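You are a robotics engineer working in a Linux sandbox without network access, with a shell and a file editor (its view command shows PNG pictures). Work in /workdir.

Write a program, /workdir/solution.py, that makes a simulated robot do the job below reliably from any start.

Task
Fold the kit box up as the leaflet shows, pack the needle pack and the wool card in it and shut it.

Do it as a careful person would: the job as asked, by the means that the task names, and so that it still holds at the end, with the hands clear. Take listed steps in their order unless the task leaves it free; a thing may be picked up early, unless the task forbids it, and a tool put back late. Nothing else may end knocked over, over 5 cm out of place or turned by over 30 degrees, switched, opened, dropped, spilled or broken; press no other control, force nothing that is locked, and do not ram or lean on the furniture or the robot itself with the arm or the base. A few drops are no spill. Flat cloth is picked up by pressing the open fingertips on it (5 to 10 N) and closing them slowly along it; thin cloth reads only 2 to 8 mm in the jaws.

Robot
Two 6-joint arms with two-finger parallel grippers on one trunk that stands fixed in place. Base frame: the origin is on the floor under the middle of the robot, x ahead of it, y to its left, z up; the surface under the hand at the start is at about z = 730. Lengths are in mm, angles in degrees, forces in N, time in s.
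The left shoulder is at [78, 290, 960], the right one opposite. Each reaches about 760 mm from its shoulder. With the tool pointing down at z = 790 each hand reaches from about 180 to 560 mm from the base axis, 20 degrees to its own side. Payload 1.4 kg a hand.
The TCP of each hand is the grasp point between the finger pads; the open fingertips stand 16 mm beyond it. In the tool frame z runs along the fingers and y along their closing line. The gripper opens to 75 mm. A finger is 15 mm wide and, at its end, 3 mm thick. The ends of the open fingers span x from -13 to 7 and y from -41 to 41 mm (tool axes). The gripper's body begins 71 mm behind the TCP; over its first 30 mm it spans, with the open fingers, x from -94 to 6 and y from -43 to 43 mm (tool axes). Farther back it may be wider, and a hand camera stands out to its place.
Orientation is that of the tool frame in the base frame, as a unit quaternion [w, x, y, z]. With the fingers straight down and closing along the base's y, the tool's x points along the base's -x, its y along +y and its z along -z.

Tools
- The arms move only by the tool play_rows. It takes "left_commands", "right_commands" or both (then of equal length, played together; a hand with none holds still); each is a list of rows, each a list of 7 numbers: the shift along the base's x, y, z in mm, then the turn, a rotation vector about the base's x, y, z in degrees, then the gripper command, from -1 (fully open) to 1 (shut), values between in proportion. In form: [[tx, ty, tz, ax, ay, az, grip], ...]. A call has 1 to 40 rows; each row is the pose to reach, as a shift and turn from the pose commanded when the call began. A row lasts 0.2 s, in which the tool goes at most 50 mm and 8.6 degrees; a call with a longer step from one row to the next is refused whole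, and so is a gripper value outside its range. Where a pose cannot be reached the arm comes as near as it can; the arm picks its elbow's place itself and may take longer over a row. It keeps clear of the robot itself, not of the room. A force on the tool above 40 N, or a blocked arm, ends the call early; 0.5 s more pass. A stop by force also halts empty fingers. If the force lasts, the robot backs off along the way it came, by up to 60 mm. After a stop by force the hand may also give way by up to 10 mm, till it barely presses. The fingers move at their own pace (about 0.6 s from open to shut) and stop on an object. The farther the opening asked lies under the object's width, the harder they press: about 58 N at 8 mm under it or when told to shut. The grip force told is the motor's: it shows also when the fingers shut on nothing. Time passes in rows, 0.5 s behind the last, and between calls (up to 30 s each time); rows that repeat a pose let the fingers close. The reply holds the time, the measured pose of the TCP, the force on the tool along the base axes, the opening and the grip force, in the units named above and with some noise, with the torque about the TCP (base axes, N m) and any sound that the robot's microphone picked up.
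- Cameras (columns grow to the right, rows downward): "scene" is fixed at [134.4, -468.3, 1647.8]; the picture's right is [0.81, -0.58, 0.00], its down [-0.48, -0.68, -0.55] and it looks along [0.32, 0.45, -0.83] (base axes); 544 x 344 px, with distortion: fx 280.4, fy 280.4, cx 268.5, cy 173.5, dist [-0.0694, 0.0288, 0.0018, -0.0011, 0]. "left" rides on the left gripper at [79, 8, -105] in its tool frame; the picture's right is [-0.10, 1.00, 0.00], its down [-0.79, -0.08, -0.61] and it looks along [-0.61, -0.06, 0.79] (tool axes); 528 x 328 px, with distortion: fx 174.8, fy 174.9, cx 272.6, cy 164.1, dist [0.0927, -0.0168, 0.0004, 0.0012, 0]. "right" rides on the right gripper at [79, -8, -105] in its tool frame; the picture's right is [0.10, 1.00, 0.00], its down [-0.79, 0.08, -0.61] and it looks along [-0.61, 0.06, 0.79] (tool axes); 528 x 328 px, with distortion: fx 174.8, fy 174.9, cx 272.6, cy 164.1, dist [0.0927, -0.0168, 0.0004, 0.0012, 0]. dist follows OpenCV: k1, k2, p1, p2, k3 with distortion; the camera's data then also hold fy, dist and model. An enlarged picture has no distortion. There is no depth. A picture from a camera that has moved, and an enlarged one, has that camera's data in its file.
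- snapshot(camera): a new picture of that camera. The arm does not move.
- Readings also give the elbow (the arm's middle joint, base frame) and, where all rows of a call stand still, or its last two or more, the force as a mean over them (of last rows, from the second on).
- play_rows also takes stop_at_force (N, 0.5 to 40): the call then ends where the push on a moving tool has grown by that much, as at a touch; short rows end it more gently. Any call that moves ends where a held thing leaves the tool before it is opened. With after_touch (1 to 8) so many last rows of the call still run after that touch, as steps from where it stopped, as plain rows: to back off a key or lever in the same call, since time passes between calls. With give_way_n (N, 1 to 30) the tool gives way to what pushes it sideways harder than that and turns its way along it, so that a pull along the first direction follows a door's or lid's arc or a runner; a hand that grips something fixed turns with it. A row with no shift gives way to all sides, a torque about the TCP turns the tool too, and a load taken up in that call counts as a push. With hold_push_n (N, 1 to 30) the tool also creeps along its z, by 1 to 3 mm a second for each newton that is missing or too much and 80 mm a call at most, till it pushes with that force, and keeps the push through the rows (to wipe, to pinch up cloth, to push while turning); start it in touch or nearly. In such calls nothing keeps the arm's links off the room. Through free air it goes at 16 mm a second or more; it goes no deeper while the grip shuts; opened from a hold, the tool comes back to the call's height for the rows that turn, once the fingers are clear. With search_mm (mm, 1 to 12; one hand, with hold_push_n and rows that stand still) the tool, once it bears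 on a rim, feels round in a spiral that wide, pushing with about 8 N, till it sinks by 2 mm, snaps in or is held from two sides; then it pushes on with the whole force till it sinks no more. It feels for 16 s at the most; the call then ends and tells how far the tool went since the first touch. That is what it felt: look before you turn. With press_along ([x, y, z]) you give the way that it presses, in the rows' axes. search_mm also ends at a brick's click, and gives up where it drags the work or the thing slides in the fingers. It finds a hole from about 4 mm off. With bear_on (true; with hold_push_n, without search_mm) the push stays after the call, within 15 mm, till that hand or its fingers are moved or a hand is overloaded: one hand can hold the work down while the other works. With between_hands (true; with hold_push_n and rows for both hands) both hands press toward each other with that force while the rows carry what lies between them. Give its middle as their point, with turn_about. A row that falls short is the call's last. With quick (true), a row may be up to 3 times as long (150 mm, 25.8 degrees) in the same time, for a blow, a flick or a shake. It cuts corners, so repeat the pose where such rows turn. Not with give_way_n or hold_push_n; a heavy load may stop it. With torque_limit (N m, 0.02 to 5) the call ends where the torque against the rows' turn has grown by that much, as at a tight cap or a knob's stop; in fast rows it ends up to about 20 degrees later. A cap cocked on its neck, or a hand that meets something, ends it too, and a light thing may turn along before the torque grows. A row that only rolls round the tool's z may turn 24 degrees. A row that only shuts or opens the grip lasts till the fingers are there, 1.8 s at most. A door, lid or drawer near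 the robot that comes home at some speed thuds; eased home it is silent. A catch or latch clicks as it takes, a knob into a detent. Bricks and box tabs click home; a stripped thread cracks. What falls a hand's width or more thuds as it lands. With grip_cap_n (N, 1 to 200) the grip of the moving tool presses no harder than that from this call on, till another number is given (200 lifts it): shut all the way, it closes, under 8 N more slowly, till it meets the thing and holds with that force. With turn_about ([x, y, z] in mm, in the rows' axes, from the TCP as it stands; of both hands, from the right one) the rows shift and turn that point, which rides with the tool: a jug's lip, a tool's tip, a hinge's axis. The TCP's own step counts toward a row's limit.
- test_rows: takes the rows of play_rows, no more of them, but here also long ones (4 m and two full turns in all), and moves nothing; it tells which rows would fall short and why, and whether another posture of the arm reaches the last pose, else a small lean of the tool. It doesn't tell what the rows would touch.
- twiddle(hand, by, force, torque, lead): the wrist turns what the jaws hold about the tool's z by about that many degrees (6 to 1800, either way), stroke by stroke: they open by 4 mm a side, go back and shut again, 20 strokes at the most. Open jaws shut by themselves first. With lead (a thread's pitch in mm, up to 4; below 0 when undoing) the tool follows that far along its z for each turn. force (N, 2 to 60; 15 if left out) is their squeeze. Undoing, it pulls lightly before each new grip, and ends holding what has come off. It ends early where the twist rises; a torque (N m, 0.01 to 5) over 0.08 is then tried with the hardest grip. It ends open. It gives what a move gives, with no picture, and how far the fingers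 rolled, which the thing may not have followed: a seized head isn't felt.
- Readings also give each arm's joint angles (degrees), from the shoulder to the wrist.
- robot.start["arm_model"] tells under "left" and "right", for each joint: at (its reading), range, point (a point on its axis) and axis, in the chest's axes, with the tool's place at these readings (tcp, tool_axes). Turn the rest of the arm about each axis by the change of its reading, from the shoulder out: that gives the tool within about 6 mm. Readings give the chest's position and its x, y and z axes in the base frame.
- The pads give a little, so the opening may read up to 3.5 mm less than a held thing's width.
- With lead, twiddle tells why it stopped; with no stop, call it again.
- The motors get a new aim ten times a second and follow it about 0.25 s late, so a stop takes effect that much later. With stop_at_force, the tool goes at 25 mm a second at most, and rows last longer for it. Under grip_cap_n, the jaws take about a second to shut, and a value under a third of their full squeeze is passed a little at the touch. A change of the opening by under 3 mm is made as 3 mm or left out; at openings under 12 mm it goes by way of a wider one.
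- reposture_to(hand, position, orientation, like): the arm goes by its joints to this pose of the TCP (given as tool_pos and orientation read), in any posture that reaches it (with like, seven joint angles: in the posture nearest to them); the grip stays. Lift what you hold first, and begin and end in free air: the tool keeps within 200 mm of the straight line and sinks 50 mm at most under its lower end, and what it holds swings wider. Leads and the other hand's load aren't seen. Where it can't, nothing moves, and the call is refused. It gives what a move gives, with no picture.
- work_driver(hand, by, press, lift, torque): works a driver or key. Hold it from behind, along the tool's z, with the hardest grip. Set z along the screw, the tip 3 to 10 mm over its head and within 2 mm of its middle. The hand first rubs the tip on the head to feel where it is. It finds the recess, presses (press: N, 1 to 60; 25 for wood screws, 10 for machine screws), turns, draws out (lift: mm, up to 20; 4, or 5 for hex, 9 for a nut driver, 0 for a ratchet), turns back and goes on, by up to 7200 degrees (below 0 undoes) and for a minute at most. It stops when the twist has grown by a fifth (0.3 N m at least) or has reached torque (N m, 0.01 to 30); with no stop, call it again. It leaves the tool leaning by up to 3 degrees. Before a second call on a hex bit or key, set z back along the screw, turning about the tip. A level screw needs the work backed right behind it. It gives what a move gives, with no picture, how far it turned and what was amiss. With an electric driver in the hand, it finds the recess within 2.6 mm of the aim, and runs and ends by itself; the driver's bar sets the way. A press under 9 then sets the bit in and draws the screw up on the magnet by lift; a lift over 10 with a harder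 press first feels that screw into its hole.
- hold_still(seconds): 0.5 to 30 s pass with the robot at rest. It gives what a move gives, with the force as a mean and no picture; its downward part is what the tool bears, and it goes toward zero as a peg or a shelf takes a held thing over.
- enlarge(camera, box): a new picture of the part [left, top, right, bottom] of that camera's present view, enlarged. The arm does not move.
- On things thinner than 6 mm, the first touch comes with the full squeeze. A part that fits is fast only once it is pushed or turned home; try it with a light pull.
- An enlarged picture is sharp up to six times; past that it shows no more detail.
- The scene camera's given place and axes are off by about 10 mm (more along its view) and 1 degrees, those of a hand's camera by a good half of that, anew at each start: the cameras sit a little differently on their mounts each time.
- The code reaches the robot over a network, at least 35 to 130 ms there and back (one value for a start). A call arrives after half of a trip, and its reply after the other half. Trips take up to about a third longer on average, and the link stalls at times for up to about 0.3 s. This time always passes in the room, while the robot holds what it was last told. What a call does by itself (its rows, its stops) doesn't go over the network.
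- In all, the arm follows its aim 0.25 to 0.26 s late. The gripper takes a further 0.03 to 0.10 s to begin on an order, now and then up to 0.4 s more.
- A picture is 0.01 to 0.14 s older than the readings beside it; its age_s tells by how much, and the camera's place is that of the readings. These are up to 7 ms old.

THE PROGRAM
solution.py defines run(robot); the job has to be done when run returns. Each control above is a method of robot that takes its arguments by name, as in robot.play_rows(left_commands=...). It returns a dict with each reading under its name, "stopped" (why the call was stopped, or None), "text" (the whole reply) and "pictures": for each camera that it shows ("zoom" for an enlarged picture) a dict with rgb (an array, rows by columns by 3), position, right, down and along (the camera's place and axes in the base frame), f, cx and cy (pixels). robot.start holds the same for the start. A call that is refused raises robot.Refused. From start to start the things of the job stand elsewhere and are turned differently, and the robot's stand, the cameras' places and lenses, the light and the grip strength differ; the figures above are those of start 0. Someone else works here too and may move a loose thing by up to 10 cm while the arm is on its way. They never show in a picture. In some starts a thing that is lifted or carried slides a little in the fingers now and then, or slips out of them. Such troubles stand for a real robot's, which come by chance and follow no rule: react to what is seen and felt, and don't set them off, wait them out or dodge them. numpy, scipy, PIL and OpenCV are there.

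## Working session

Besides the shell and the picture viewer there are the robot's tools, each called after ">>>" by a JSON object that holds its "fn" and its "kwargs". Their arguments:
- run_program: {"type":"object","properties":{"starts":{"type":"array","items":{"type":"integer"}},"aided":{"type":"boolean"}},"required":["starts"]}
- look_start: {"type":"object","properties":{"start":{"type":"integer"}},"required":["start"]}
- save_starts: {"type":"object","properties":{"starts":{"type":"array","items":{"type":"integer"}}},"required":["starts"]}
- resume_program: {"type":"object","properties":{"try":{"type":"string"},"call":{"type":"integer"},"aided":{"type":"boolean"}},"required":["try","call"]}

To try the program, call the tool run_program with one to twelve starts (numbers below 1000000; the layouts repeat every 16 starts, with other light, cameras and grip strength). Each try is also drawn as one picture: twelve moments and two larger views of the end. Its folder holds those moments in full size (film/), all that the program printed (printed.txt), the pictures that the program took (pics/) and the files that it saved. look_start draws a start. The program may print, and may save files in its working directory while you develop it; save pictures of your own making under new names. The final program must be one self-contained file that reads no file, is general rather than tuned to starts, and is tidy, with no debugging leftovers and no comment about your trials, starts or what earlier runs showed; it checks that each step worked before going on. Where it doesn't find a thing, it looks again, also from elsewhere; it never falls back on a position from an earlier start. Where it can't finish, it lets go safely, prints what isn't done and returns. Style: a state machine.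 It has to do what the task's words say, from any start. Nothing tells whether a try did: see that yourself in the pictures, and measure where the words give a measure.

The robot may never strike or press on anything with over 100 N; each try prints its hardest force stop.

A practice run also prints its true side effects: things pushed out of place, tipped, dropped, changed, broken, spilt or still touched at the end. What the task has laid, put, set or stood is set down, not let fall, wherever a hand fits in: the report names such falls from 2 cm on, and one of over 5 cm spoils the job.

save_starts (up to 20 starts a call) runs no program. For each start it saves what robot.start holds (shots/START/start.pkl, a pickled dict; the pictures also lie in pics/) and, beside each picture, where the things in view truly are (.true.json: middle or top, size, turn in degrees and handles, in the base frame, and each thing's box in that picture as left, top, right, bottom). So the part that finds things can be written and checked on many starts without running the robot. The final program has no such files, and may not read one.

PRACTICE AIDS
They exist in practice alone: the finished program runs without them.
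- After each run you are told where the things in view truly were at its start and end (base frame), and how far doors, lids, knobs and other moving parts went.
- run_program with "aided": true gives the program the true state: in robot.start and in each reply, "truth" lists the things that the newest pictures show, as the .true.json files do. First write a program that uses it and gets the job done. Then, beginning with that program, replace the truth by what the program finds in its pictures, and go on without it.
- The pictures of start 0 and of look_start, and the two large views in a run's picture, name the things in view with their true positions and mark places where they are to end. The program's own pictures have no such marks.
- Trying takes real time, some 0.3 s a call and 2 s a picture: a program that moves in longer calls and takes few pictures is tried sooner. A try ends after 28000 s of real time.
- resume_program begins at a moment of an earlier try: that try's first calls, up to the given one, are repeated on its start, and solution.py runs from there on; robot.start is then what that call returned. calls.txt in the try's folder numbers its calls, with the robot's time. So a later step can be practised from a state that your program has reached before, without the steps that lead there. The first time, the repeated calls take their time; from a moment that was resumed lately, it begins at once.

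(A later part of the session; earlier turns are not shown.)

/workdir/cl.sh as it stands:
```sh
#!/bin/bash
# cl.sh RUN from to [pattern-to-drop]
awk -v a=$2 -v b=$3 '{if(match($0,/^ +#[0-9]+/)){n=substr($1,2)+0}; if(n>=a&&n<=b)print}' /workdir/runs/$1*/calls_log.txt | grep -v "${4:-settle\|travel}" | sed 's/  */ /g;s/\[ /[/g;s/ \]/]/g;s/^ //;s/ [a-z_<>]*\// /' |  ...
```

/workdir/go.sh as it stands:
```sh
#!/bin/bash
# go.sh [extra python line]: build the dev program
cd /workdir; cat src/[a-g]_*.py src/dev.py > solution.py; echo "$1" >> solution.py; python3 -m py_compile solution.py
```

>>> {"fn": "run_program", "kwargs": {"starts": [100,101,102,103,104,105,106,107,108,109,110,111], "aided": false}}

```text
start 100: the program ran to its end; ended at 2511 s after 1227 calls; force stops 0; side effects: none; picture: runs/101_start100/film.png
truly, at the start (base frame, mm): kit box middle [415.0, 18.0, 731.0], turned 20.0 degrees; needle pack middle [502.0, -238.0, 740.0], turned 60.0 degrees; kit box inside top [415.0, 19.0, 733.0], turned 20.0 degrees; wool card middle [431.0, 401.0, 739.0], turned 16.0 degrees; kit box left lid wing middle [249.0, 172.0, 731.0], turned to 0.0 degrees (shut 90.0, open 0.0); kit box lid middle [346.0, 204.0, 731.0], turned to 0.0 degrees (shut 90.0, open 0.0); kit box lid flap middle [313.0, 291.0, 731.0], turned to 0.0 degrees (shut 90.0, open 0.0); kit box left back ear middle [275.0, 74.0, 731.0], turned to 0.0 degrees (shut 90.0, open 0.0); kit box back wall middle [380.0, 113.0, 731.0], turned to -0.0 degrees (shut 90.0, open 0.0); kit box right lid wing middle [440.0, 243.0, 731.0], turned to 0.0 degrees (shut 90.0, open 0.0); kit box right back ear middle [485.0, 152.0, 731.0], turned to 0.0 degrees (shut 90.0, open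 0.0); thread reel middle [527.0, -540.0, 751.0], turned -90.0 degrees; kit box left side middle [310.0, -22.0, 731.0], turned to -0.0 degrees (shut 90.0, open 0.0); kit box right side middle [520.0, 57.0, 731.0], turned to -0.0 degrees (shut 90.0, open 0.0); kit box left front ear middle [346.0, -118.0, 731.0], turned to -0.0 degrees (shut 90.0, open 0.0); kit box front wall middle [451.0, -78.0, 731.0], turned to -0.0 degrees (shut 90.0, open 0.0)
truly, at the end (base frame, mm): thread reel middle [527.0, -540.0, 751.0], turned -90.0 degrees; yellow t-shirt middle [415.0, -810.0, 732.0], its own corners (two of the hem, then the upper outer ends) [[233.0, -945.0, 732.0], [233.0, -676.0, 735.0], [503.0, -601.0, 733.0], [503.0, -1019.0, 733.0]], the middle of its top edge [576.0, -810.0, 732.0], 100% lying open
truly, parts that move: kit box left lid wing turns from 90 (shut) to 0 (open) degrees: 0 at the start, 0 to 153.6 on the way, 88 at the end; kit box lid turns from 90 (shut) to 0 (open) degrees: 0 at the start, -3.9 to 94.9 on the way, 94.7 at the end; kit box lid flap turns from 90 (shut) to 0 (open) degrees: 0 at the start, -11.4 to 149.4 on the way, 85 at the end; kit box left back ear turns from 90 (shut) to 0 (open) degrees: 0 at the start, -40.3 to 161.6 on the way, 89.6 at the end; kit box back wall turns from 90 (shut) to 0 (open) degrees: -0 at the start, -2.4 to 90.6 on the way, 87.7 at the end; kit box right lid wing turns from 90 (shut) to 0 (open) degrees: 0 at the start, 0 to 166.4 on the way, 93 at the end; kit box right back ear turns from 90 (shut) to 0 (open) degrees: 0 at the start, -37.4 to 160.9 on the way, 89.7 at the end; kit box left side turns from 90 (shut) to 0 (open) degrees: -0 at the start, -0 to 152.2 on the way, 89.7 at the end
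While folding the wings and the flap of the lid: the robot stopped a move.
The box is folded, packed and shut.

start 101: the program ran to its end; ended at 2306 s after 1129 calls; force stops 0; side effects: none; picture: runs/101_start101/film.png
truly, at the start (base frame, mm): kit box middle [406.0, 194.0, 731.0], turned 174.0 degrees; needle pack middle [484.0, -218.0, 740.0], turned 29.0 degrees; kit box inside top [406.0, 193.0, 733.0], turned 174.0 degrees; wool card middle [430.0, 486.0, 739.0], turned 71.0 degrees; thread reel middle [527.0, -440.0, 751.0], turned -90.0 degrees; kit box right front ear middle [306.0, 308.0, 731.0], turned to -0.0 degrees (shut 90.0, open 0.0); yellow t-shirt middle [415.0, -710.0, 732.0], its own corners (two of the hem, then the upper outer ends) [[233.0, -845.0, 732.0], [233.0, -576.0, 735.0], [503.0, -501.0, 733.0], [503.0, -919.0, 733.0]], the middle of its top edge [576.0, -710.0, 732.0], 100% lying open; kit box lid flap middle [376.0, -96.0, 731.0], turned to 0.0 degrees (shut 90.0, open 0.0); kit box inner wall middle [423.0, 353.0, 731.0], turned to -0.0 degrees (shut 90.0, open 0.0); kit box wall top middle [420.0, 325.0, 731.0], turned to -0.0 degrees (shut 90.0, open 0.0); kit box front wall middle [417.0, 296.0, 731.0], turned to -0.0 degrees (shut 90.0, open 0.0); kit box right side middle [295.0, 206.0, 731.0], turned to -0.0 degrees (shut 90.0, open 0.0)
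truly, at the end (base frame, mm): thread reel middle [527.0, -440.0, 751.0], turned -90.0 degrees; yellow t-shirt middle [415.0, -710.0, 732.0], its own corners (two of the hem, then the upper outer ends) [[233.0, -845.0, 732.0], [233.0, -576.0, 735.0], [503.0, -501.0, 733.0], [503.0, -919.0, 733.0]], the middle of its top edge [576.0, -710.0, 732.0], 100% lying open; kit box wall top middle [401.0, 119.0, 783.0], turned to 89.8 degrees (shut 90.0, open 0.0); kit box front wall middle [401.0, 122.0, 757.0], turned to 89.4 degrees (shut 90.0, open 0.0); kit box inner wall middle [400.0, 115.0, 757.0], turned to 89.4 degrees (shut 90.0, open 0.0)
truly, parts that move: kit box right front ear turns from 90 (shut) to 0 (open) degrees: -0 at the start, -50.2 to 156.2 on the way, 89.6 at the end; kit box lid flap turns from 90 (shut) to 0 (open) degrees: 0 at the start, -10.6 to 150.9 on the way, 85.3 at the end; kit box inner wall turns from 90 (shut) to 0 (open) degrees: -0 at the start, -0 to 109.3 on the way, 89.4 at the end; kit box wall top turns from 90 (shut) to 0 (open) degrees: -0 at the start, -2 to 97.7 on the way, 89.8 at the end; kit box front wall turns from 90 (shut) to 0 (open) degrees: -0 at the start, -3 to 90.5 on the way, 89.4 at the end; kit box right side turns from 90 (shut) to 0 (open) degrees: -0 at the start, -0 to 155.3 on the way, 89.7 at the end; kit box right back ear turns from 90 (shut) to 0 (open) degrees: 0 at the start, -50.5 to 162.4 on the way, 89.7 at the end; kit box back wall turns from 90 (shut) to 0 (open) degrees: -0 at the start, -0.6 to 90.6 on the way, 87.7 at the end
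While folding the wings and the flap of the lid: the robot stopped a move.
While folding the wings and the flap of the lid: the robot stopped a move.
The box is folded, packed and shut.

start 102: the program ran to its end; ended at 2228 s after 1071 calls; force stops 0; side effects: none; picture: runs/101_start102/film.png
truly, at the start (base frame, mm): kit box middle [375.0, 128.0, 731.0], turned -3.0 degrees; needle pack middle [472.0, -206.0, 740.0], turned -117.0 degrees; kit box inside top [375.0, 130.0, 733.0], turned -3.0 degrees; wool card middle [490.0, 497.0, 739.0], turned -166.0 degrees; thread reel middle [527.0, -440.0, 751.0], turned -90.0 degrees; kit box lid flap middle [389.0, 420.0, 731.0], turned to 0.0 degrees (shut 90.0, open 0.0); kit box left lid wing middle [283.0, 335.0, 731.0], turned to 0.0 degrees (shut 90.0, open 0.0); yellow t-shirt middle [415.0, -710.0, 732.0], its own corners (two of the hem, then the upper outer ends) [[233.0, -845.0, 732.0], [233.0, -576.0, 735.0], [503.0, -501.0, 733.0], [503.0, -919.0, 733.0]], the middle of its top edge [576.0, -710.0, 732.0], 100% lying open; kit box lid middle [384.0, 327.0, 731.0], turned to 0.0 degrees (shut 90.0, open 0.0); kit box right lid wing middle [486.0, 326.0, 731.0], turned to 0.0 degrees (shut 90.0, open 0.0); kit box left back ear middle [268.0, 235.0, 731.0], turned to 0.0 degrees (shut 90.0, open 0.0); kit box back wall middle [380.0, 230.0, 731.0], turned to -0.0 degrees (shut 90.0, open 0.0)
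truly, at the end (base frame, mm): kit box middle [388.0, -40.0, 731.0], turned 5.0 degrees; kit box inside top [388.0, -38.0, 733.0], turned 5.0 degrees; thread reel middle [527.0, -440.0, 751.0], turned -90.0 degrees; yellow t-shirt middle [415.0, -710.0, 732.0], its own corners (two of the hem, then the upper outer ends) [[233.0, -845.0, 732.0], [233.0, -576.0, 735.0], [503.0, -501.0, 733.0], [503.0, -919.0, 733.0]], the middle of its top edge [576.0, -710.0, 732.0], 100% lying open; kit box wall top middle [394.0, -113.0, 783.0], turned to 90.1 degrees (shut 90.0, open 0.0); kit box front wall middle [394.0, -117.0, 757.0], turned to 89.4 degrees (shut 90.0, open 0.0); kit box inner wall middle [393.0, -110.0, 757.0], turned to 89.1 degrees (shut 90.0, open 0.0)
truly, parts that move: kit box lid flap turns from 90 (shut) to 0 (open) degrees: 0 at the start, -10.6 to 152.5 on the way, 85.3 at the end; kit box left lid wing turns from 90 (shut) to 0 (open) degrees: 0 at the start, 0 to 168.4 on the way, 97.7 at the end; kit box lid turns from 90 (shut) to 0 (open) degrees: 0 at the start, -0.3 to 94.8 on the way, 94.5 at the end; kit box right lid wing turns from 90 (shut) to 0 (open) degrees: 0 at the start, 0 to 149 on the way, 88 at the end; kit box left back ear turns from 90 (shut) to 0 (open) degrees: 0 at the start, -43.7 to 161.5 on the way, 89.5 at the end; kit box back wall turns from 90 (shut) to 0 (open) degrees: -0 at the start, -2.4 to 90.6 on the way, 87.7 at the end; kit box left side turns from 90 (shut) to 0 (open) degrees: -0 at the start, -0 to 153.2 on the way, 89.7 at the end; kit box left front ear turns from 90 (shut) to 0 (open) degrees: -0 at the start, -43.3 to 156.8 on the way, 89.6 at the end
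While folding the wings and the flap of the lid: the robot stopped a move.
The box is folded, packed and shut.

start 103: the program ran to its end; ended at 2407 s after 1204 calls; force stops 0; side effects: none; picture: runs/101_start103/film.png
truly, at the start (base frame, mm): kit box middle [437.0, -26.0, 731.0], turned -3.0 degrees; needle pack middle [560.0, -330.0, 740.0], turned 102.0 degrees; kit box inside top [438.0, -24.0, 733.0], turned -3.0 degrees; wool card middle [488.0, 358.0, 739.0], turned -7.0 degrees; kit box left front ear middle [320.0, -122.0, 731.0], turned to -0.0 degrees (shut 90.0, open 0.0); kit box left back ear middle [331.0, 82.0, 731.0], turned to 0.0 degrees (shut 90.0, open 0.0); kit box left lid wing middle [347.0, 182.0, 731.0], turned to 0.0 degrees (shut 90.0, open 0.0); kit box left side middle [325.0, -20.0, 731.0], turned to -0.0 degrees (shut 90.0, open 0.0); kit box front wall middle [432.0, -128.0, 731.0], turned to -0.0 degrees (shut 90.0, open 0.0); kit box wall top middle [430.0, -157.0, 731.0], turned to -0.0 degrees (shut 90.0, open 0.0); kit box inner wall middle [429.0, -185.0, 731.0], turned to -0.0 degrees (shut 90.0, open 0.0); kit box back wall middle [443.0, 76.0, 731.0], turned to -0.0 degrees (shut 90.0, open 0.0); kit box lid middle [449.0, 173.0, 731.0], turned to 0.0 degrees (shut 90.0, open 0.0); kit box lid flap middle [454.0, 265.0, 731.0], turned to 0.0 degrees (shut 90.0, open 0.0); kit box right front ear middle [544.0, -135.0, 731.0], turned to -0.0 degrees (shut 90.0, open 0.0); kit box right lid wing middle [550.0, 171.0, 731.0], turned to 0.0 degrees (shut 90.0, open 0.0)
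truly, at the end (base frame, mm): kit box middle [403.0, -26.0, 731.0], turned 2.0 degrees; thread reel middle [577.0, -590.0, 751.0], turned -90.0 degrees; kit box wall top middle [406.0, -99.0, 783.0], turned to 90.0 degrees (shut 90.0, open 0.0)
truly, parts that move: kit box left front ear turns from 90 (shut) to 0 (open) degrees: -0 at the start, -50.5 to 156.4 on the way, 89.6 at the end; kit box left back ear turns from 90 (shut) to 0 (open) degrees: 0 at the start, -50.9 to 161.7 on the way, 90.1 at the end; kit box left lid wing turns from 90 (shut) to 0 (open) degrees: 0 at the start, 0 to 167.3 on the way, 97.7 at the end; kit box left side turns from 90 (shut) to 0 (open) degrees: -0 at the start, -0 to 155.6 on the way, 89.7 at the end; kit box front wall turns from 90 (shut) to 0 (open) degrees: -0 at the start, -2.8 to 90.5 on the way, 89.4 at the end; kit box wall top turns from 90 (shut) to 0 (open) degrees: -0 at the start, -1.4 to 97.7 on the way, 90 at the end; kit box inner wall turns from 90 (shut) to 0 (open) degrees: -0 at the start, -0 to 111.2 on the way, 89.2 at the end; kit box back wall turns from 90 (shut) to 0 (open) degrees: -0 at the start, -2.8 to 90.6 on the way, 87.7 at the end
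While folding the sides up: the robot stopped a move.
While folding the sides up: a move fell short.
While standing clear: a move fell short.
While folding the wings and the flap of the lid: the robot stopped a move.
The box is folded, packed and shut.

start 104: the program ran to its end; ended at 2224 s after 1116 calls; force stops 1, the hardest at 40 N; side effects: none; picture: runs/101_start104/film.png
truly, at the start (base frame, mm): kit box middle [512.0, 70.0, 731.0], turned -173.0 degrees; needle pack middle [659.0, -325.0, 740.0], turned 150.0 degrees; kit box inside top [512.0, 68.0, 733.0], turned -173.0 degrees; wool card middle [578.0, 352.0, 739.0], turned -74.0 degrees; thread reel middle [677.0, -540.0, 751.0], turned -90.0 degrees; kit box lid flap middle [545.0, -220.0, 731.0], turned to 0.0 degrees (shut 90.0, open 0.0); kit box right lid wing middle [434.0, -143.0, 731.0], turned to 0.0 degrees (shut 90.0, open 0.0); yellow t-shirt middle [566.0, -810.0, 732.0], its own corners (two of the hem, then the upper outer ends) [[383.0, -945.0, 732.0], [384.0, -676.0, 735.0], [653.0, -601.0, 733.0], [653.0, -1019.0, 733.0]], the middle of its top edge [726.0, -810.0, 732.0], 100% lying open; kit box inner wall middle [493.0, 228.0, 731.0], turned to -0.0 degrees (shut 90.0, open 0.0); kit box right front ear middle [388.0, 159.0, 731.0], turned to -0.0 degrees (shut 90.0, open 0.0)
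truly, at the end (base frame, mm): kit box middle [407.0, 31.0, 731.0], turned 178.0 degrees
truly, parts that move: kit box lid flap turns from 90 (shut) to 0 (open) degrees: 0 at the start, -9.1 to 120.9 on the way, 85.3 at the end; kit box right lid wing turns from 90 (shut) to 0 (open) degrees: 0 at the start, 0 to 164.6 on the way, 95.1 at the end; kit box inner wall turns from 90 (shut) to 0 (open) degrees: -0 at the start, -0 to 108.8 on the way, 85.7 at the end; kit box right front ear turns from 90 (shut) to 0 (open) degrees: -0 at the start, -59.2 to 156.6 on the way, 89.6 at the end; kit box right side turns from 90 (shut) to 0 (open) degrees: -0 at the start, -0 to 158.3 on the way, 89.8 at the end; kit box wall top turns from 90 (shut) to 0 (open) degrees: -0 at the start, -1.5 to 97.9 on the way, 93.5 at the end; kit box front wall turns from 90 (shut) to 0 (open) degrees: -0 at the start, -2.1 to 90.5 on the way, 89.5 at the end; kit box right back ear turns from 90 (shut) to 0 (open) degrees: 0 at the start, -59.5 to 161.8 on the way, 89.5 at the end
While folding the sides up: the robot stopped a move.
While folding the sides up: the robot stopped a move.
While folding the sides up: the robot stopped a move.
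The box is folded, packed and shut.

start 105: the program ran to its end; ended at 2353 s after 1142 calls; force stops 1, the hardest at 40 N; side effects: none; picture: runs/101_start105/film.png
truly, at the start (base frame, mm): kit box middle [368.0, 71.0, 731.0], turned 35.0 degrees; needle pack middle [400.0, -234.0, 740.0], turned -7.0 degrees; kit box inside top [367.0, 72.0, 733.0], turned 35.0 degrees; wool card middle [466.0, 472.0, 739.0], turned 154.0 degrees; kit box left front ear middle [335.0, -78.0, 731.0], turned to -0.0 degrees (shut 90.0, open 0.0); kit box left side middle [276.0, 6.0, 731.0], turned to -0.0 degrees (shut 90.0, open 0.0); kit box front wall middle [427.0, -13.0, 731.0], turned to -0.0 degrees (shut 90.0, open 0.0); kit box wall top middle [443.0, -36.0, 731.0], turned to 0.0 degrees (shut 90.0, open 0.0); kit box inner wall middle [460.0, -60.0, 731.0], turned to 0.0 degrees (shut 90.0, open 0.0); kit box left back ear middle [217.0, 89.0, 731.0], turned to 0.0 degrees (shut 90.0, open 0.0); kit box right front ear middle [518.0, 52.0, 731.0], turned to -0.0 degrees (shut 90.0, open 0.0); kit box back wall middle [309.0, 154.0, 731.0], turned to 0.0 degrees (shut 90.0, open 0.0); kit box right side middle [459.0, 135.0, 731.0], turned to 0.0 degrees (shut 90.0, open 0.0); kit box lid flap middle [200.0, 309.0, 731.0], turned to 0.0 degrees (shut 90.0, open 0.0); kit box right lid wing middle [334.0, 295.0, 731.0], turned to 0.0 degrees (shut 90.0, open 0.0); kit box left lid wing middle [168.0, 178.0, 731.0], turned to 0.0 degrees (shut 90.0, open 0.0)
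truly, at the end (base frame, mm): kit box middle [400.0, -53.0, 731.0], turned 2.0 degrees; kit box inside top [400.0, -52.0, 733.0], turned 2.0 degrees; thread reel middle [477.0, -490.0, 751.0], turned -90.0 degrees; yellow t-shirt middle [365.0, -760.0, 732.0], its own corners (two of the hem, then the upper outer ends) [[183.0, -895.0, 732.0], [183.0, -626.0, 735.0], [453.0, -551.0, 733.0], [453.0, -969.0, 733.0]], the middle of its top edge [526.0, -760.0, 732.0], 100% lying open; kit box wall top middle [403.0, -127.0, 783.0], turned to 89.4 degrees (shut 90.0, open 0.0); kit box front wall middle [403.0, -130.0, 757.0], turned to 89.4 degrees (shut 90.0, open 0.0); kit box inner wall middle [403.0, -123.0, 757.0], turned to 89.8 degrees (shut 90.0, open 0.0)
truly, parts that move: kit box left front ear turns from 90 (shut) to 0 (open) degrees: -0 at the start, -48.4 to 156.4 on the way, 89.6 at the end; kit box left side turns from 90 (shut) to 0 (open) degrees: -0 at the start, -0 to 154.8 on the way, 90.2 at the end; kit box front wall turns from 90 (shut) to 0 (open) degrees: -0 at the start, -1.7 to 90.6 on the way, 89.4 at the end; kit box wall top turns from 90 (shut) to 0 (open) degrees: 0 at the start, -1.8 to 97.7 on the way, 89.4 at the end; kit box inner wall turns from 90 (shut) to 0 (open) degrees: 0 at the start, 0 to 108.7 on the way, 89.8 at the end; kit box left back ear turns from 90 (shut) to 0 (open) degrees: 0 at the start, -48.7 to 161.5 on the way, 89.5 at the end; kit box right front ear turns from 90 (shut) to 0 (open) degrees: -0 at the start, -34.7 to 156.6 on the way, 89.6 at the end; kit box back wall turns from 90 (shut) to 0 (open) degrees: 0 at the start, -1.9 to 90.6 on the way, 87.7 at the end
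While folding the sides up: the robot stopped a move.
While folding the sides up: the robot stopped a move.
While folding the wings and the flap of the lid: the robot stopped a move.
While folding the wings and the flap of the lid: the robot stopped a move.
The box is folded, packed and shut.

start 106: the program ran to its end; ended at 2540 s after 1261 calls; force stops 4, the hardest at 40 N; side effects: none; picture: runs/101_start106/film.png
truly, at the start (base frame, mm): kit box middle [463.0, -15.0, 731.0], turned -11.0 degrees; needle pack middle [587.0, -294.0, 740.0], turned -75.0 degrees; kit box inside top [463.0, -14.0, 733.0], turned -11.0 degrees; wool card middle [600.0, 351.0, 739.0], turned -35.0 degrees; kit box left lid wing middle [404.0, 203.0, 731.0], turned to 0.0 degrees (shut 90.0, open 0.0); kit box lid flap middle [521.0, 271.0, 731.0], turned to 0.0 degrees (shut 90.0, open 0.0); kit box inner wall middle [431.0, -172.0, 731.0], turned to -0.0 degrees (shut 90.0, open 0.0); kit box lid middle [502.0, 180.0, 731.0], turned to 0.0 degrees (shut 90.0, open 0.0); kit box left back ear middle [373.0, 107.0, 731.0], turned to 0.0 degrees (shut 90.0, open 0.0); kit box wall top middle [437.0, -144.0, 731.0], turned to -0.0 degrees (shut 90.0, open 0.0); thread reel middle [627.0, -590.0, 751.0], turned -90.0 degrees
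truly, at the end (base frame, mm): kit box middle [411.0, -28.0, 731.0], turned 2.0 degrees
truly, parts that move: kit box left lid wing turns from 90 (shut) to 0 (open) degrees: 0 at the start, 0 to 165.6 on the way, 96.3 at the end; kit box lid flap turns from 90 (shut) to 0 (open) degrees: 0 at the start, -10.3 to 150.1 on the way, 85.4 at the end; kit box inner wall turns from 90 (shut) to 0 (open) degrees: -0 at the start, -0 to 109.8 on the way, 90.1 at the end; kit box lid turns from 90 (shut) to 0 (open) degrees: 0 at the start, -0.6 to 94.9 on the way, 94.4 at the end; kit box left back ear turns from 90 (shut) to 0 (open) degrees: 0 at the start, -51.1 to 161.4 on the way, 89.7 at the end; kit box wall top turns from 90 (shut) to 0 (open) degrees: -0 at the start, -1.4 to 97.8 on the way, 89.1 at the end; kit box left side turns from 90 (shut) to 0 (open) degrees: -0 at the start, -0 to 155.6 on the way, 89.7 at the end; kit box back wall turns from 90 (shut) to 0 (open) degrees: -0 at the start, -3.2 to 90.6 on the way, 87.7 at the end
While folding the sides up: the robot stopped a move.
While folding the sides up: the robot stopped a move.
While folding the sides up: the robot stopped a move.
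While folding the sides up: the robot stopped a move.
The box is folded, packed and shut.

start 107: the program ran to its end; ended at 2025 s after 933 calls; force stops 0; side effects: none; picture: runs/101_start107/film.png
truly, at the start (base frame, mm): kit box middle [416.0, -19.0, 731.0], turned 19.0 degrees; needle pack middle [476.0, -303.0, 740.0], turned 166.0 degrees; kit box inside top [415.0, -17.0, 733.0], turned 19.0 degrees; wool card middle [447.0, 360.0, 739.0], turned -44.0 degrees; kit box left lid wing middle [253.0, 138.0, 731.0], turned to 0.0 degrees (shut 90.0, open 0.0); kit box left back ear middle [276.0, 40.0, 731.0], turned to 0.0 degrees (shut 90.0, open 0.0); kit box lid middle [350.0, 169.0, 731.0], turned to 0.0 degrees (shut 90.0, open 0.0); kit box back wall middle [382.0, 77.0, 731.0], turned to -0.0 degrees (shut 90.0, open 0.0); kit box lid flap middle [319.0, 256.0, 731.0], turned to 0.0 degrees (shut 90.0, open 0.0); kit box left side middle [310.0, -56.0, 731.0], turned to -0.0 degrees (shut 90.0, open 0.0); kit box right lid wing middle [445.0, 206.0, 731.0], turned to 0.0 degrees (shut 90.0, open 0.0); thread reel middle [527.0, -540.0, 751.0], turned -90.0 degrees; kit box right back ear middle [488.0, 114.0, 731.0], turned to 0.0 degrees (shut 90.0, open 0.0); kit box right side middle [522.0, 18.0, 731.0], turned to -0.0 degrees (shut 90.0, open 0.0); kit box left front ear middle [344.0, -153.0, 731.0], turned to -0.0 degrees (shut 90.0, open 0.0); kit box front wall middle [450.0, -116.0, 731.0], turned to -0.0 degrees (shut 90.0, open 0.0)
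truly, at the end (base frame, mm): kit box middle [416.0, -50.0, 731.0], turned 11.0 degrees; needle pack middle [476.0, -303.0, 740.0], turned 166.0 degrees; kit box inside top [416.0, -48.0, 733.0], turned 11.0 degrees; kit box lid flap middle [371.0, 182.0, 874.0], turned to 0.3 degrees (shut 90.0, open 0.0); thread reel middle [527.0, -540.0, 751.0], turned -90.0 degrees; kit box left lid wing middle [284.0, 101.0, 810.0], turned to 0.5 degrees (shut 90.0, open 0.0); kit box lid middle [384.0, 118.0, 808.0], turned to 15.2 degrees (shut 90.0, open 0.0); kit box right lid wing middle [483.0, 137.0, 813.0], turned to 12.1 degrees (shut 90.0, open 0.0); yellow t-shirt middle [415.0, -810.0, 732.0], its own corners (two of the hem, then the upper outer ends) [[233.0, -945.0, 732.0], [233.0, -676.0, 735.0], [503.0, -601.0, 733.0], [503.0, -1019.0, 733.0]], the middle of its top edge [576.0, -810.0, 732.0], 100% lying open; kit box wall top middle [430.0, -122.0, 782.0], turned to 91.5 degrees (shut 90.0, open 0.0)
truly, parts that move: kit box left lid wing turns from 90 (shut) to 0 (open) degrees: 0 at the start, 0 to 0.7 on the way, 0.5 at the end; kit box left back ear turns from 90 (shut) to 0 (open) degrees: 0 at the start, -47.1 to 161.9 on the way, 93.7 at the end; kit box lid turns from 90 (shut) to 0 (open) degrees: 0 at the start, -0.2 to 43.2 on the way, 15.2 at the end; kit box back wall turns from 90 (shut) to 0 (open) degrees: -0 at the start, -1.1 to 78.7 on the way, 30 at the end; kit box lid flap turns from 90 (shut) to 0 (open) degrees: 0 at the start, -16.8 to 53.5 on the way, 0.3 at the end; kit box left side turns from 90 (shut) to 0 (open) degrees: -0 at the start, -0 to 154.3 on the way, 89.4 at the end; kit box right lid wing turns from 90 (shut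) to 0 (open) degrees: 0 at the start, 0 to 25.8 on the way, 12.1 at the end; kit box right back ear turns from 90 (shut) to 0 (open) degrees: 0 at the start, -42.3 to 159.8 on the way, 92.3 at the end
While folding the wings and the flap of the lid: the robot stopped a move.
Not done: folding the back wall up, rocking the box onto its lid, folding the wings and the flap of the lid, rocking the box back onto its floor, packing the box, shutting the lid, tucking the wings and the flap of the lid in

start 108: the program ran to its end; ended at 2257 s after 1157 calls; force stops 0; side effects: none; picture: runs/101_start108/film.png
truly, at the start (base frame, mm): kit box middle [426.0, 23.0, 731.0], turned 11.0 degrees; needle pack middle [486.0, -282.0, 740.0], turned 149.0 degrees; kit box inside top [426.0, 24.0, 733.0], turned 11.0 degrees; wool card middle [454.0, 383.0, 739.0], turned 6.0 degrees; kit box lid flap middle [370.0, 309.0, 731.0], turned to 0.0 degrees (shut 90.0, open 0.0); thread reel middle [577.0, -540.0, 751.0], turned -90.0 degrees; kit box lid middle [388.0, 218.0, 731.0], turned to 0.0 degrees (shut 90.0, open 0.0); kit box left lid wing middle [288.0, 202.0, 731.0], turned to 0.0 degrees (shut 90.0, open 0.0); kit box right lid wing middle [487.0, 241.0, 731.0], turned to 0.0 degrees (shut 90.0, open 0.0); kit box left front ear middle [335.0, -99.0, 731.0], turned to -0.0 degrees (shut 90.0, open 0.0); kit box inner wall middle [456.0, -134.0, 731.0], turned to -0.0 degrees (shut 90.0, open 0.0)
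truly, at the end (base frame, mm): kit box middle [408.0, -31.0, 731.0], turned 2.0 degrees; kit box wall top middle [411.0, -104.0, 783.0], turned to 89.7 degrees (shut 90.0, open 0.0)
truly, parts that move: kit box lid flap turns from 90 (shut) to 0 (open) degrees: 0 at the start, -8 to 143.7 on the way, 85.2 at the end; kit box lid turns from 90 (shut) to 0 (open) degrees: 0 at the start, -0.7 to 94.9 on the way, 94.6 at the end; kit box left lid wing turns from 90 (shut) to 0 (open) degrees: 0 at the start, 0 to 163 on the way, 93.7 at the end; kit box right lid wing turns from 90 (shut) to 0 (open) degrees: 0 at the start, 0 to 165.5 on the way, 93.8 at the end; kit box left front ear turns from 90 (shut) to 0 (open) degrees: -0 at the start, -46.8 to 156.7 on the way, 89.6 at the end; kit box inner wall turns from 90 (shut) to 0 (open) degrees: -0 at the start, -0 to 108.5 on the way, 89.5 at the end; kit box left back ear turns from 90 (shut) to 0 (open) degrees: 0 at the start, -47.2 to 161.2 on the way, 89.9 at the end; kit box back wall turns from 90 (shut) to 0 (open) degrees: -0 at the start, -2.1 to 90.6 on the way, 87.7 at the end
While folding the wings and the flap of the lid: the robot stopped a move.
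While folding the wings and the flap of the lid: the robot stopped a move.
The box is folded, packed and shut.

start 109: the program ran to its end; ended at 2151 s after 1067 calls; force stops 0; side effects: none; picture: runs/101_start109/film.png
truly, at the start (base frame, mm): kit box middle [437.0, -40.0, 731.0], turned -7.0 degrees; needle pack middle [436.0, -327.0, 740.0], turned -57.0 degrees; kit box inside top [438.0, -38.0, 733.0], turned -7.0 degrees; wool card middle [612.0, 381.0, 739.0], turned -78.0 degrees; kit box left front ear middle [314.0, -129.0, 731.0], turned to -0.0 degrees (shut 90.0, open 0.0); kit box left side middle [326.0, -27.0, 731.0], turned to -0.0 degrees (shut 90.0, open 0.0); kit box front wall middle [426.0, -141.0, 731.0], turned to -0.0 degrees (shut 90.0, open 0.0); kit box wall top middle [422.0, -170.0, 731.0], turned to -0.0 degrees (shut 90.0, open 0.0); kit box inner wall middle [419.0, -198.0, 731.0], turned to -0.0 degrees (shut 90.0, open 0.0); kit box left back ear middle [338.0, 74.0, 731.0], turned to 0.0 degrees (shut 90.0, open 0.0); kit box right front ear middle [537.0, -154.0, 731.0], turned to -0.0 degrees (shut 90.0, open 0.0); kit box back wall middle [449.0, 62.0, 731.0], turned to -0.0 degrees (shut 90.0, open 0.0); kit box right side middle [549.0, -53.0, 731.0], turned to -0.0 degrees (shut 90.0, open 0.0); kit box lid flap middle [471.0, 250.0, 731.0], turned to 0.0 degrees (shut 90.0, open 0.0); kit box right back ear middle [560.0, 48.0, 731.0], turned to 0.0 degrees (shut 90.0, open 0.0); kit box left lid wing middle [360.0, 173.0, 731.0], turned to 0.0 degrees (shut 90.0, open 0.0)
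truly, at the end (base frame, mm): kit box middle [394.0, -30.0, 731.0], turned 0.0 degrees; needle pack middle [436.0, -327.0, 740.0], turned -57.0 degrees; kit box inside top [394.0, -29.0, 733.0], turned 0.0 degrees; wool card middle [612.0, 381.0, 739.0], turned -78.0 degrees; kit box lid flap middle [394.0, 192.0, 888.0], turned to 3.8 degrees (shut 90.0, open 0.0); thread reel middle [527.0, -590.0, 751.0], turned -90.0 degrees; kit box left lid wing middle [315.0, 121.0, 832.0], turned to 98.0 degrees (shut 90.0, open 0.0); kit box lid middle [394.0, 133.0, 817.0], turned to 13.4 degrees (shut 90.0, open 0.0); kit box wall top middle [394.0, -104.0, 782.0], turned to 91.0 degrees (shut 90.0, open 0.0); kit box right lid wing middle [475.0, 121.0, 832.0], turned to 92.2 degrees (shut 90.0, open 0.0)
truly, parts that move: kit box left front ear turns from 90 (shut) to 0 (open) degrees: -0 at the start, -49.4 to 156.9 on the way, 89.6 at the end; kit box left side turns from 90 (shut) to 0 (open) degrees: -0 at the start, -0 to 155.1 on the way, 89.5 at the end; kit box front wall turns from 90 (shut) to 0 (open) degrees: -0 at the start, -1.2 to 90.5 on the way, 89.4 at the end; kit box wall top turns from 90 (shut) to 0 (open) degrees: -0 at the start, -1.4 to 97.9 on the way, 91 at the end; kit box inner wall turns from 90 (shut) to 0 (open) degrees: -0 at the start, -0 to 110.7 on the way, 88.2 at the end; kit box left back ear turns from 90 (shut) to 0 (open) degrees: 0 at the start, -49.7 to 160.9 on the way, 92.5 at the end; kit box right front ear turns from 90 (shut) to 0 (open) degrees: -0 at the start, -35.8 to 155.8 on the way, 89.6 at the end; kit box back wall turns from 90 (shut) to 0 (open) degrees: -0 at the start, -1.9 to 79.3 on the way, 36.5 at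 the end
While folding the sides up: the robot stopped a move.
While folding the wings and the flap of the lid: the robot stopped a move.
Not done: folding the back wall up, rocking the box onto its lid, folding the wings and the flap of the lid, rocking the box back onto its floor, packing the box, shutting the lid, tucking the wings and the flap of the lid in

start 110: the program ran to its end; ended at 2594 s after 1333 calls; force stops 1, the hardest at 40 N; side effects: none; picture: runs/101_start110/film.png
truly, at the start (base frame, mm): kit box middle [452.0, -86.0, 731.0], turned -27.0 degrees; needle pack middle [579.0, -345.0, 740.0], turned -76.0 degrees; kit box inside top [453.0, -85.0, 733.0], turned -27.0 degrees; wool card middle [528.0, 324.0, 739.0], turned 37.0 degrees; kit box left front ear middle [306.0, -127.0, 731.0], turned to -0.0 degrees (shut 90.0, open 0.0); kit box left back ear middle [398.0, 55.0, 731.0], turned to 0.0 degrees (shut 90.0, open 0.0); kit box wall top middle [393.0, -203.0, 731.0], turned to -0.0 degrees (shut 90.0, open 0.0); kit box inner wall middle [380.0, -229.0, 731.0], turned to -0.0 degrees (shut 90.0, open 0.0); kit box left side middle [352.0, -36.0, 731.0], turned to 0.0 degrees (shut 90.0, open 0.0); kit box front wall middle [406.0, -177.0, 731.0], turned to -0.0 degrees (shut 90.0, open 0.0); kit box left lid wing middle [453.0, 140.0, 731.0], turned to 0.0 degrees (shut 90.0, open 0.0); kit box back wall middle [498.0, 5.0, 731.0], turned to -0.0 degrees (shut 90.0, open 0.0); kit box lid middle [542.0, 92.0, 731.0], turned to 0.0 degrees (shut 90.0, open 0.0); kit box right front ear middle [506.0, -228.0, 731.0], turned to -0.0 degrees (shut 90.0, open 0.0); kit box right side middle [552.0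, -137.0, 731.0], turned to 0.0 degrees (shut 90.0, open 0.0); kit box lid flap middle [583.0, 174.0, 731.0], turned to 0.0 degrees (shut 90.0, open 0.0)
truly, at the end (base frame, mm): kit box middle [415.0, -25.0, 731.0], turned 4.0 degrees; kit box wall top middle [420.0, -98.0, 783.0], turned to 89.7 degrees (shut 90.0, open 0.0)
truly, parts that move: kit box left front ear turns from 90 (shut) to 0 (open) degrees: -0 at the start, -51.7 to 157.6 on the way, 89.6 at the end; kit box left back ear turns from 90 (shut) to 0 (open) degrees: 0 at the start, -52 to 161.4 on the way, 89.7 at the end; kit box wall top turns from 90 (shut) to 0 (open) degrees: -0 at the start, -1.4 to 97.8 on the way, 89.7 at the end; kit box inner wall turns from 90 (shut) to 0 (open) degrees: -0 at the start, -0 to 110.4 on the way, 89.5 at the end; kit box left side turns from 90 (shut) to 0 (open) degrees: 0 at the start, 0 to 156 on the way, 89.7 at the end; kit box front wall turns from 90 (shut) to 0 (open) degrees: -0 at the start, -1.5 to 90.6 on the way, 89.4 at the end; kit box left lid wing turns from 90 (shut) to 0 (open) degrees: 0 at the start, 0 to 161.6 on the way, 93.8 at the end; kit box back wall turns from 90 (shut) to 0 (open) degrees: -0 at the start, -3.4 to 90.6 on the way, 87.7 at the end
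While folding the sides up: the robot stopped a move.
While folding the sides up: the robot stopped a move.
While folding the sides up: the robot stopped a move.
The box is folded, packed and shut.

start 111: the program ran to its end; ended at 2477 s after 1246 calls; force stops 1, the hardest at 40 N; side effects: none; picture: runs/101_start111/film.png
truly, at the start (base frame, mm): kit box middle [443.0, 50.0, 731.0], turned -23.0 degrees; needle pack middle [490.0, -221.0, 740.0], turned -45.0 degrees; kit box inside top [443.0, 52.0, 733.0], turned -23.0 degrees; wool card middle [515.0, 435.0, 739.0], turned -1.0 degrees; thread reel middle [577.0, -490.0, 751.0], turned -90.0 degrees; yellow t-shirt middle [466.0, -760.0, 732.0], its own corners (two of the hem, then the upper outer ends) [[283.0, -895.0, 732.0], [284.0, -626.0, 735.0], [553.0, -551.0, 733.0], [553.0, -969.0, 733.0]], the middle of its top edge [626.0, -760.0, 732.0], 100% lying open; kit box left lid wing middle [427.0, 276.0, 731.0], turned to 0.0 degrees (shut 90.0, open 0.0); kit box lid flap middle [556.0, 319.0, 731.0], turned to 0.0 degrees (shut 90.0, open 0.0); kit box left back ear middle [379.0, 187.0, 731.0], turned to 0.0 degrees (shut 90.0, open 0.0); kit box inner wall middle [381.0, -97.0, 731.0], turned to -0.0 degrees (shut 90.0, open 0.0); kit box lid middle [520.0, 234.0, 731.0], turned to 0.0 degrees (shut 90.0, open 0.0)
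truly, at the end (base frame, mm): kit box middle [399.0, -33.0, 731.0], turned -1.0 degrees; thread reel middle [577.0, -490.0, 751.0], turned -90.0 degrees; yellow t-shirt middle [466.0, -760.0, 732.0], its own corners (two of the hem, then the upper outer ends) [[283.0, -895.0, 732.0], [284.0, -626.0, 735.0], [553.0, -551.0, 733.0], [553.0, -969.0, 733.0]], the middle of its top edge [626.0, -760.0, 732.0], 100% lying open; kit box wall top middle [398.0, -107.0, 783.0], turned to 89.7 degrees (shut 90.0, open 0.0); kit box front wall middle [398.0, -110.0, 757.0], turned to 89.4 degrees (shut 90.0, open 0.0)
truly, parts that move: kit box left lid wing turns from 90 (shut) to 0 (open) degrees: 0 at the start, 0 to 165.8 on the way, 96.1 at the end; kit box lid flap turns from 90 (shut) to 0 (open) degrees: 0 at the start, -13.7 to 122.8 on the way, 86.2 at the end; kit box left back ear turns from 90 (shut) to 0 (open) degrees: 0 at the start, -46.4 to 163.4 on the way, 89.6 at the end; kit box inner wall turns from 90 (shut) to 0 (open) degrees: -0 at the start, -0 to 110.1 on the way, 89.5 at the end; kit box lid turns from 90 (shut) to 0 (open) degrees: 0 at the start, -3.4 to 93.8 on the way, 93.5 at the end; kit box left side turns from 90 (shut) to 0 (open) degrees: -0 at the start, -0 to 154.1 on the way, 90.8 at the end; kit box left front ear turns from 90 (shut) to 0 (open) degrees: -0 at the start, -46 to 156.9 on the way, 89.6 at the end; kit box back wall turns from 90 (shut) to 0 (open) degrees: -0 at the start, -2.6 to 90.6 on the way, 87.6 at the end
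While folding the sides up: the robot stopped a move.
While folding the wings and the flap of the lid: the robot stopped a move.
The box is folded, packed and shut.
```

```bash
cd /workdir; for s in 107 109; do echo "--- $s"; grep calib runs/101_start$s/log.txt | tail -1 | cut -c1-200; sed -n '/== ears/,/== rock_over/p' runs/101_start$s/log.txt | cut -c1-120 | grep -v 'stroke\|=='; done; grep -h -A1 raise_lid runs/101_start1*/log.txt | grep see | awk '{print $4,$5,$6}' | tr '\n' ';'; grep -B3 -A3 'raise_lid:' runs/101_start107/calls_log.txt | sed 's/  */ /g;s/\[ /[/g' | cut -c1-170 | head -14
```

```text
--- 107
  calib 19 [1.8 2.9 1.9 2.2 1.8 1.2 1.3 1.7 2.4 1.9 3.8 1.  1.4 2.2 2.2 1.2 2.1 1.4 1.9] [ 0.2 -0.2 -0.7] [-0.3 -0.3 -0.4]
  slide to (375,-20,3)
  see l (372,-19,5)  q0.89/164/1
  fold_ear #385-395
  fold_ear #395-403
  see l (369,-19,5)  rbe=98 lbe=-25 rs=91 ls=89 q0.96/293/2
  fold_ear #418-431
  see l (369,-17,5)  lbe=93 rs=89 ls=89 q0.98/440/3
  slide to (400,-40,3)
  see l (400,-41,4)  q0.94/131/1
  fold_ear #461-472
  fold_ear #472-482
  see r (398,-41,4)  rfe=90 lfe=90 rs=90 ls=91 q0.93/341/3
  see r (401,-44,5)  iw=13 q0.91/387/2
  see r (402,-45,5)  iw=22 q0.91/376/2
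  pull_front #538-559
  see r (403,-38,5)  fw=48 iw=25 q0.93/500/2
  bend_wall_top #566-591
  see r (400,-38,5)  fw=46 iw=18 wt=37 q0.94/718/3
  NOTE inner_wall/lock_front:1588  heard: click, click
  lock_front #599-633
  see r (401,-39,5)  fw=89 q0.97/346/2
  see r (401,-39,5)  fw=89 rs=92 ls=90 rbe=100 lbe=93 q0.97/347/2
  see l (400,-38,5)  lf=15 q0.98/396/2
  see l (399,-36,5)  lf=25 q0.97/355/2
  raise_lid #696-718
  see l (400,-37,4)  bw=25 lf=-5 l=18 q0.81/364/2
  raise_lid #725-745
  see l (401,-38,5)  bw=30 lf=-2 l=19 q0.92/446/2
  raise_lid #752-769
  see l (403,-39,4)  bw=24 lf=-9 l=33 q0.79/418/2
  raise_lid #776-793
  see l (400,-37,5)  bw=34 lf=-2 l=23 q0.93/364/2
  raise_lid #800-818
  see l (403,-39,5)  bw=36 lf=-3 l=22 q0.87/435/2
--- 109
  calib 19 [1.8 3.  1.7 1.3 2.1 2.1 1.1 0.9 0.3 2.  2.  2.8 3.5 3.9 2.1 1.7 1.4 1.1 1.4] [ 0.4 -0.5  0.3] [-1.  -0.4 -0.7]
  slide to (405,50,3)
  see l (402,56,3)  q0.95/137/1
  fold_ear #380-394
  fold_ear #394-404
  see l (404,56,3)  rbe=94 lbe=93 rs=88 ls=90 q0.97/497/3
  slide to (400,-40,3)
  see l (397,-37,2)  q0.90/107/1
  fold_ear #440-452
  fold_ear #452-462
  see r (396,-38,2)  rfe=90 lfe=90 rs=88 ls=89 q0.93/265/3
  see r (398,-39,2)  iw=13 q0.89/264/2
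  see r (399,-40,2)  iw=22 q0.91/283/2
  pull_front #513-532
  see r (399,-35,2)  fw=49 iw=24 q0.96/383/2
  bend_wall_top #540-579
  see r (399,-35,2)  fw=48 iw=10 wt=37 q0.97/676/3
  NOTE inner_wall/lock_front:1588  heard: click, click
  lock_front #587-628
  see r (401,-37,2)  fw=88 q0.95/261/2
  see r (400,-36,2)  fw=89 rs=92 ls=90 rbe=96 lbe=93 q0.98/316/2
  see l (398,-36,2)  lf=16 q0.99/369/2
  see l (398,-35,2)  lf=26 q0.99/371/2
  raise_lid #690-709
  see l (399,-35,2)  bw=32 lf=5 l=10 q0.85/373/2
  raise_lid #715-730
  see l (398,-36,2)  bw=37 lf=3 l=12 q0.86/384/2
bw=44 lf=9 l=-4;bw=42 lf=5 l=-2;bw=45 lf=7 l=-4;bw=42 lf=7 l=-2;bw=42 lf=6 l=-1;bw=42 lf=8 l=-1;bw=42 lf=10 l=-2;bw=42 lf=6 l=-1;bw=25 lf=-5 l=18;bw=30 lf=-2 l=19;bw=24 lf=-9 l=33;bw=34 lf=-2 l=23;bw=36 lf=-3 l=22;bw=36 lf=-1 l=21;bw=38 lf=-4 l=21;bw=42 lf=8 l=-1;bw=32 lf=5 l=10;bw=37 lf=3 l=12;bw=36 lf=3 l=12;bw=37 lf=6 l=11;bw=36 lf=4 l=10;bw=37 lf=2 l=13;bw=41 lf=-9 l=2;bw=41 lf=4 l=-0;bw=41 lf=3 l=-2; #709 take_flap/settle:423 l[-15.3 293.9 11.6] m[0.3 0.3 -1.9] w29.6 g0 F17 L19 r[-19. -12.7 -0.8] m[4. 2.7 3.8] w0.0 g45 F10 L72 | 
 #710 raise_lid/take_flap:1494 l[-14. 295.2 9. ] m[-1. -1. 0.8] w14.1 g16 F11 L18 r[-19. -12.7 -0.8] m[4. 2.7 3.8] w0.0 g46 F11 L72 | 
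 #711 raise_lid/take_flap:1499 l[-13.6 287.1 21.9] m[-1.4 -2.2 2.6] w5.2 g7 F8 L12 r[-19.1 -12.7 -0.9] m[4.1 2.7 3.9] w0.0 g44 F12 L72 | 
 #712 back_wall/raise_lid:1614 r[-18.8 -12.9 -0.7] m[3.8 2.9 3.7] w0.0 g45 F10 L72 | 
 #713 back_wall/raise_lid:1614 r[-18.8 -12.9 -0.7] m[3.8 2.9 3.7] w0.0 g45 F11 L72 | 
 #714 back_wall/raise_lid:1615 r[-18.8 -12.9 -0.7] m[3.8 2.9 3.7] w0.0 g44 F12 L72 | 
 #715 back_wall/raise_lid:1617 l[-12.4 235.8 144.1] m[-2.6 -0.8 10.2] w1.9 g58 F3 L8 r[-19.1 -12.7 -0.7] m[4.1 2.7 3.7] w0.0 g45 F10 L72 | 
 #716 raise_lid/let_go:1103 l[-13.1 235.8 141. ] m[-1.9 -0.8 13.3] w35.9 g0 F0 L6 r[-19.1 -12.7 -0.7] m[4.1 2.7 3.7] w0.0 g44 F11 L72 | 
 #717 raise_lid/let_go:1104 l[-23.2 258.8 178.2] m[-3.4 -0.7 13. ] w35.9 g0 F2 L7 r[-19.1 -12.7 -0.7] m[4.1 2.7 3.7] w0.0 g44 F10 L72 | 
 #718 raise_lid/lift:1098 l[-23.5 259.4 178.8] m[-3.1 -1.3 12.4] w35.9 g0 F2 L6 r[-15.5 -8.8 73.8] m[0.5 -1.2 -0.8] w0.0 g45 F2 L11 | 
--
 #737 raise_lid/take_flap:1492 l[-16.5 246. 134. ] m[1.5 0.3 1. ] w37.0 g0 F1 L7 r[-21.1 -11.2 -0.6] m[6.1 1.2 3.6] w0.0 g44 F11 L70 | 
 #738 raise_lid/take_flap:1494 l[-17.9 244.4 131.7] m[2.9 1.9 3.3] w2.6 g20 F1 L5 r[-21.4 -10.8 -0.6] m[6.4 0.8 3.6] w0.0 g43 F10 L70 | 
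 #739 raise_lid/take_flap:1499 l[-18.5 239.2 129.9] m[3.5 -5.4 2.4] w2.2 g59 F6 L6 r[-21.2 -11.2 -0.6] m[6.2 1.2 3.6] w0.0 g43 F10 L70 | 
```

```bash
cd /workdir; for s in 109 108 110; do echo "-- $s"; awk '/== back_wall/{p=1} p&&/take_flap|raise_lid:/{print} /raise_lid #/{exit}' runs/101_start$s/calls_log.txt | sed 's/  */ /g;s/\[ /[/g;s/ r\[.*//' | tail -8 | cut -c1-110; done; echo 107;  ./cl.sh 101_start107 703 709 xx | sed 's/ r\[.*//'; ./go.sh "_m=Body.move
def mv(s,h,*aims,**o):
    if s.state=='back_wall' and len(aims)==8:
        for a in aims:
            _m(s,h,a,**o);A=s.arms[h];B=turn(Z*s.box.yaw);log('   step',A.miss()[0]@B,A.miss()[1]@B,round(A.width,1),tstr(['back wall','lid','lid flap','left back ear','right back ear']))
    else: _m(s,h,*aims,**o)
Body.move=mv
MAXV={'back_wall':1};STOP_AT='rock_over'"
```

```text
-- 109
 #699 take_flap/settle:423 l[-16.4 296. 10.8] m[1.4 -2. -0.7] w30.0 g0 F14 L11
 #700 take_flap/settle:423 l[-16.4 295.9 10.9] m[1.4 -1.8 -0.9] w30.0 g0 F14 L13
 #701 raise_lid/take_flap:1494 l[-11.7 281.5 14.5] m[-3.3 12.5 -4.5] w4.3 g8 F7 L13
 #702 raise_lid/take_flap:1499 l[-11.9 277.4 17. ] m[-3.1 1.3 -2.5] w2.1 g49 F10 L7
 #703 back_wall/raise_lid:1614
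 #704 back_wall/raise_lid:1614
 #705 back_wall/raise_lid:1615
 #706 back_wall/raise_lid:1617 l[-11.3 226.8 141.3] m[-3.7 2. 3.1] w2.1 g49 F4 L8
-- 108
 #694 take_flap/travel:1080 l[-16.8 306.2 55.3] m[1.8 0.1 1. ] w30.0 g0 F1 L5 | 
 #702 raise_lid/take_flap:1492 l[-13.8 293.6 11.1] m[-1.2 0.5 -1.3] w30.0 g0 F4 L7
 #703 raise_lid/take_flap:1494 l[-15.5 284.3 17.8] m[0.5 9.8 -8. ] w3.8 g14 F8 L14
 #704 raise_lid/take_flap:1499 l[-15. 281.3 21.3] m[0. -0.6 -3.5] w2.8 g9 F3 L2
 #705 back_wall/raise_lid:1614
 #706 back_wall/raise_lid:1614
 #707 back_wall/raise_lid:1615
 #708 back_wall/raise_lid:1617 l[-15.1 230.3 150.4] m[0.1 0.5 -2.8] w2.8 g8 F1 L7
-- 110
 #850 take_flap/travel:1080 l[-17.8 308.4 51.6] m[2.8 -2.1 4.7] w30.2 g0 F1 L3 | 
 #857 raise_lid/take_flap:1492 l[-15.3 295.2 9.5] m[0.3 -1.1 0.2] w30.2 g0 F2 L6
 #858 raise_lid/take_flap:1494 l[-15.8 285.6 17.8] m[0.8 8.6 -8.1] w2.9 g34 F6 L11
 #859 raise_lid/take_flap:1499 l[-15.5 282.5 20.6] m[0.5 -1.8 -2.8] w2.1 g56 F4 L5
 #860 back_wall/raise_lid:1614
 #861 back_wall/raise_lid:1614
 #862 back_wall/raise_lid:1615
 #863 back_wall/raise_lid:1617 l[-16.2 231.9 149.4] m[1.2 -1. -1.7] w1.9 g56 F4 L6
107
#703 travel:1080 l[-11.9 306.7 28.9] m[-3.1 -0.4 0.2] w30.0 g0 F1 L9
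#704 settle:423 l[-15.7 305.5 27.5] m[0.7 0.8 1.6] w30.0 g0 F1 L5
#705 take_flap:1492 l[-15. 294.6 12.8] m[0. -0.3 -3.1] w30.0 g0 F6 L11
#706 settle:423 l[-14.8 294.3 12.4] m[-0.2 -0. -2.6] w30.0 g0 F10 L13
#707 settle:423 l[-15.1 293.5 12.3] m[0.1 0.7 -2.6] w30.0 g0 F13 L15
#708 settle:423 l[-15. 293.7 12.2] m[-0. 0.5 -2.5] w30.0 g0 F12 L12
#709 settle:423 l[-15.3 293.9 11.6] m[0.3 0.3 -1.9] w29.6 g0 F17 L19
```

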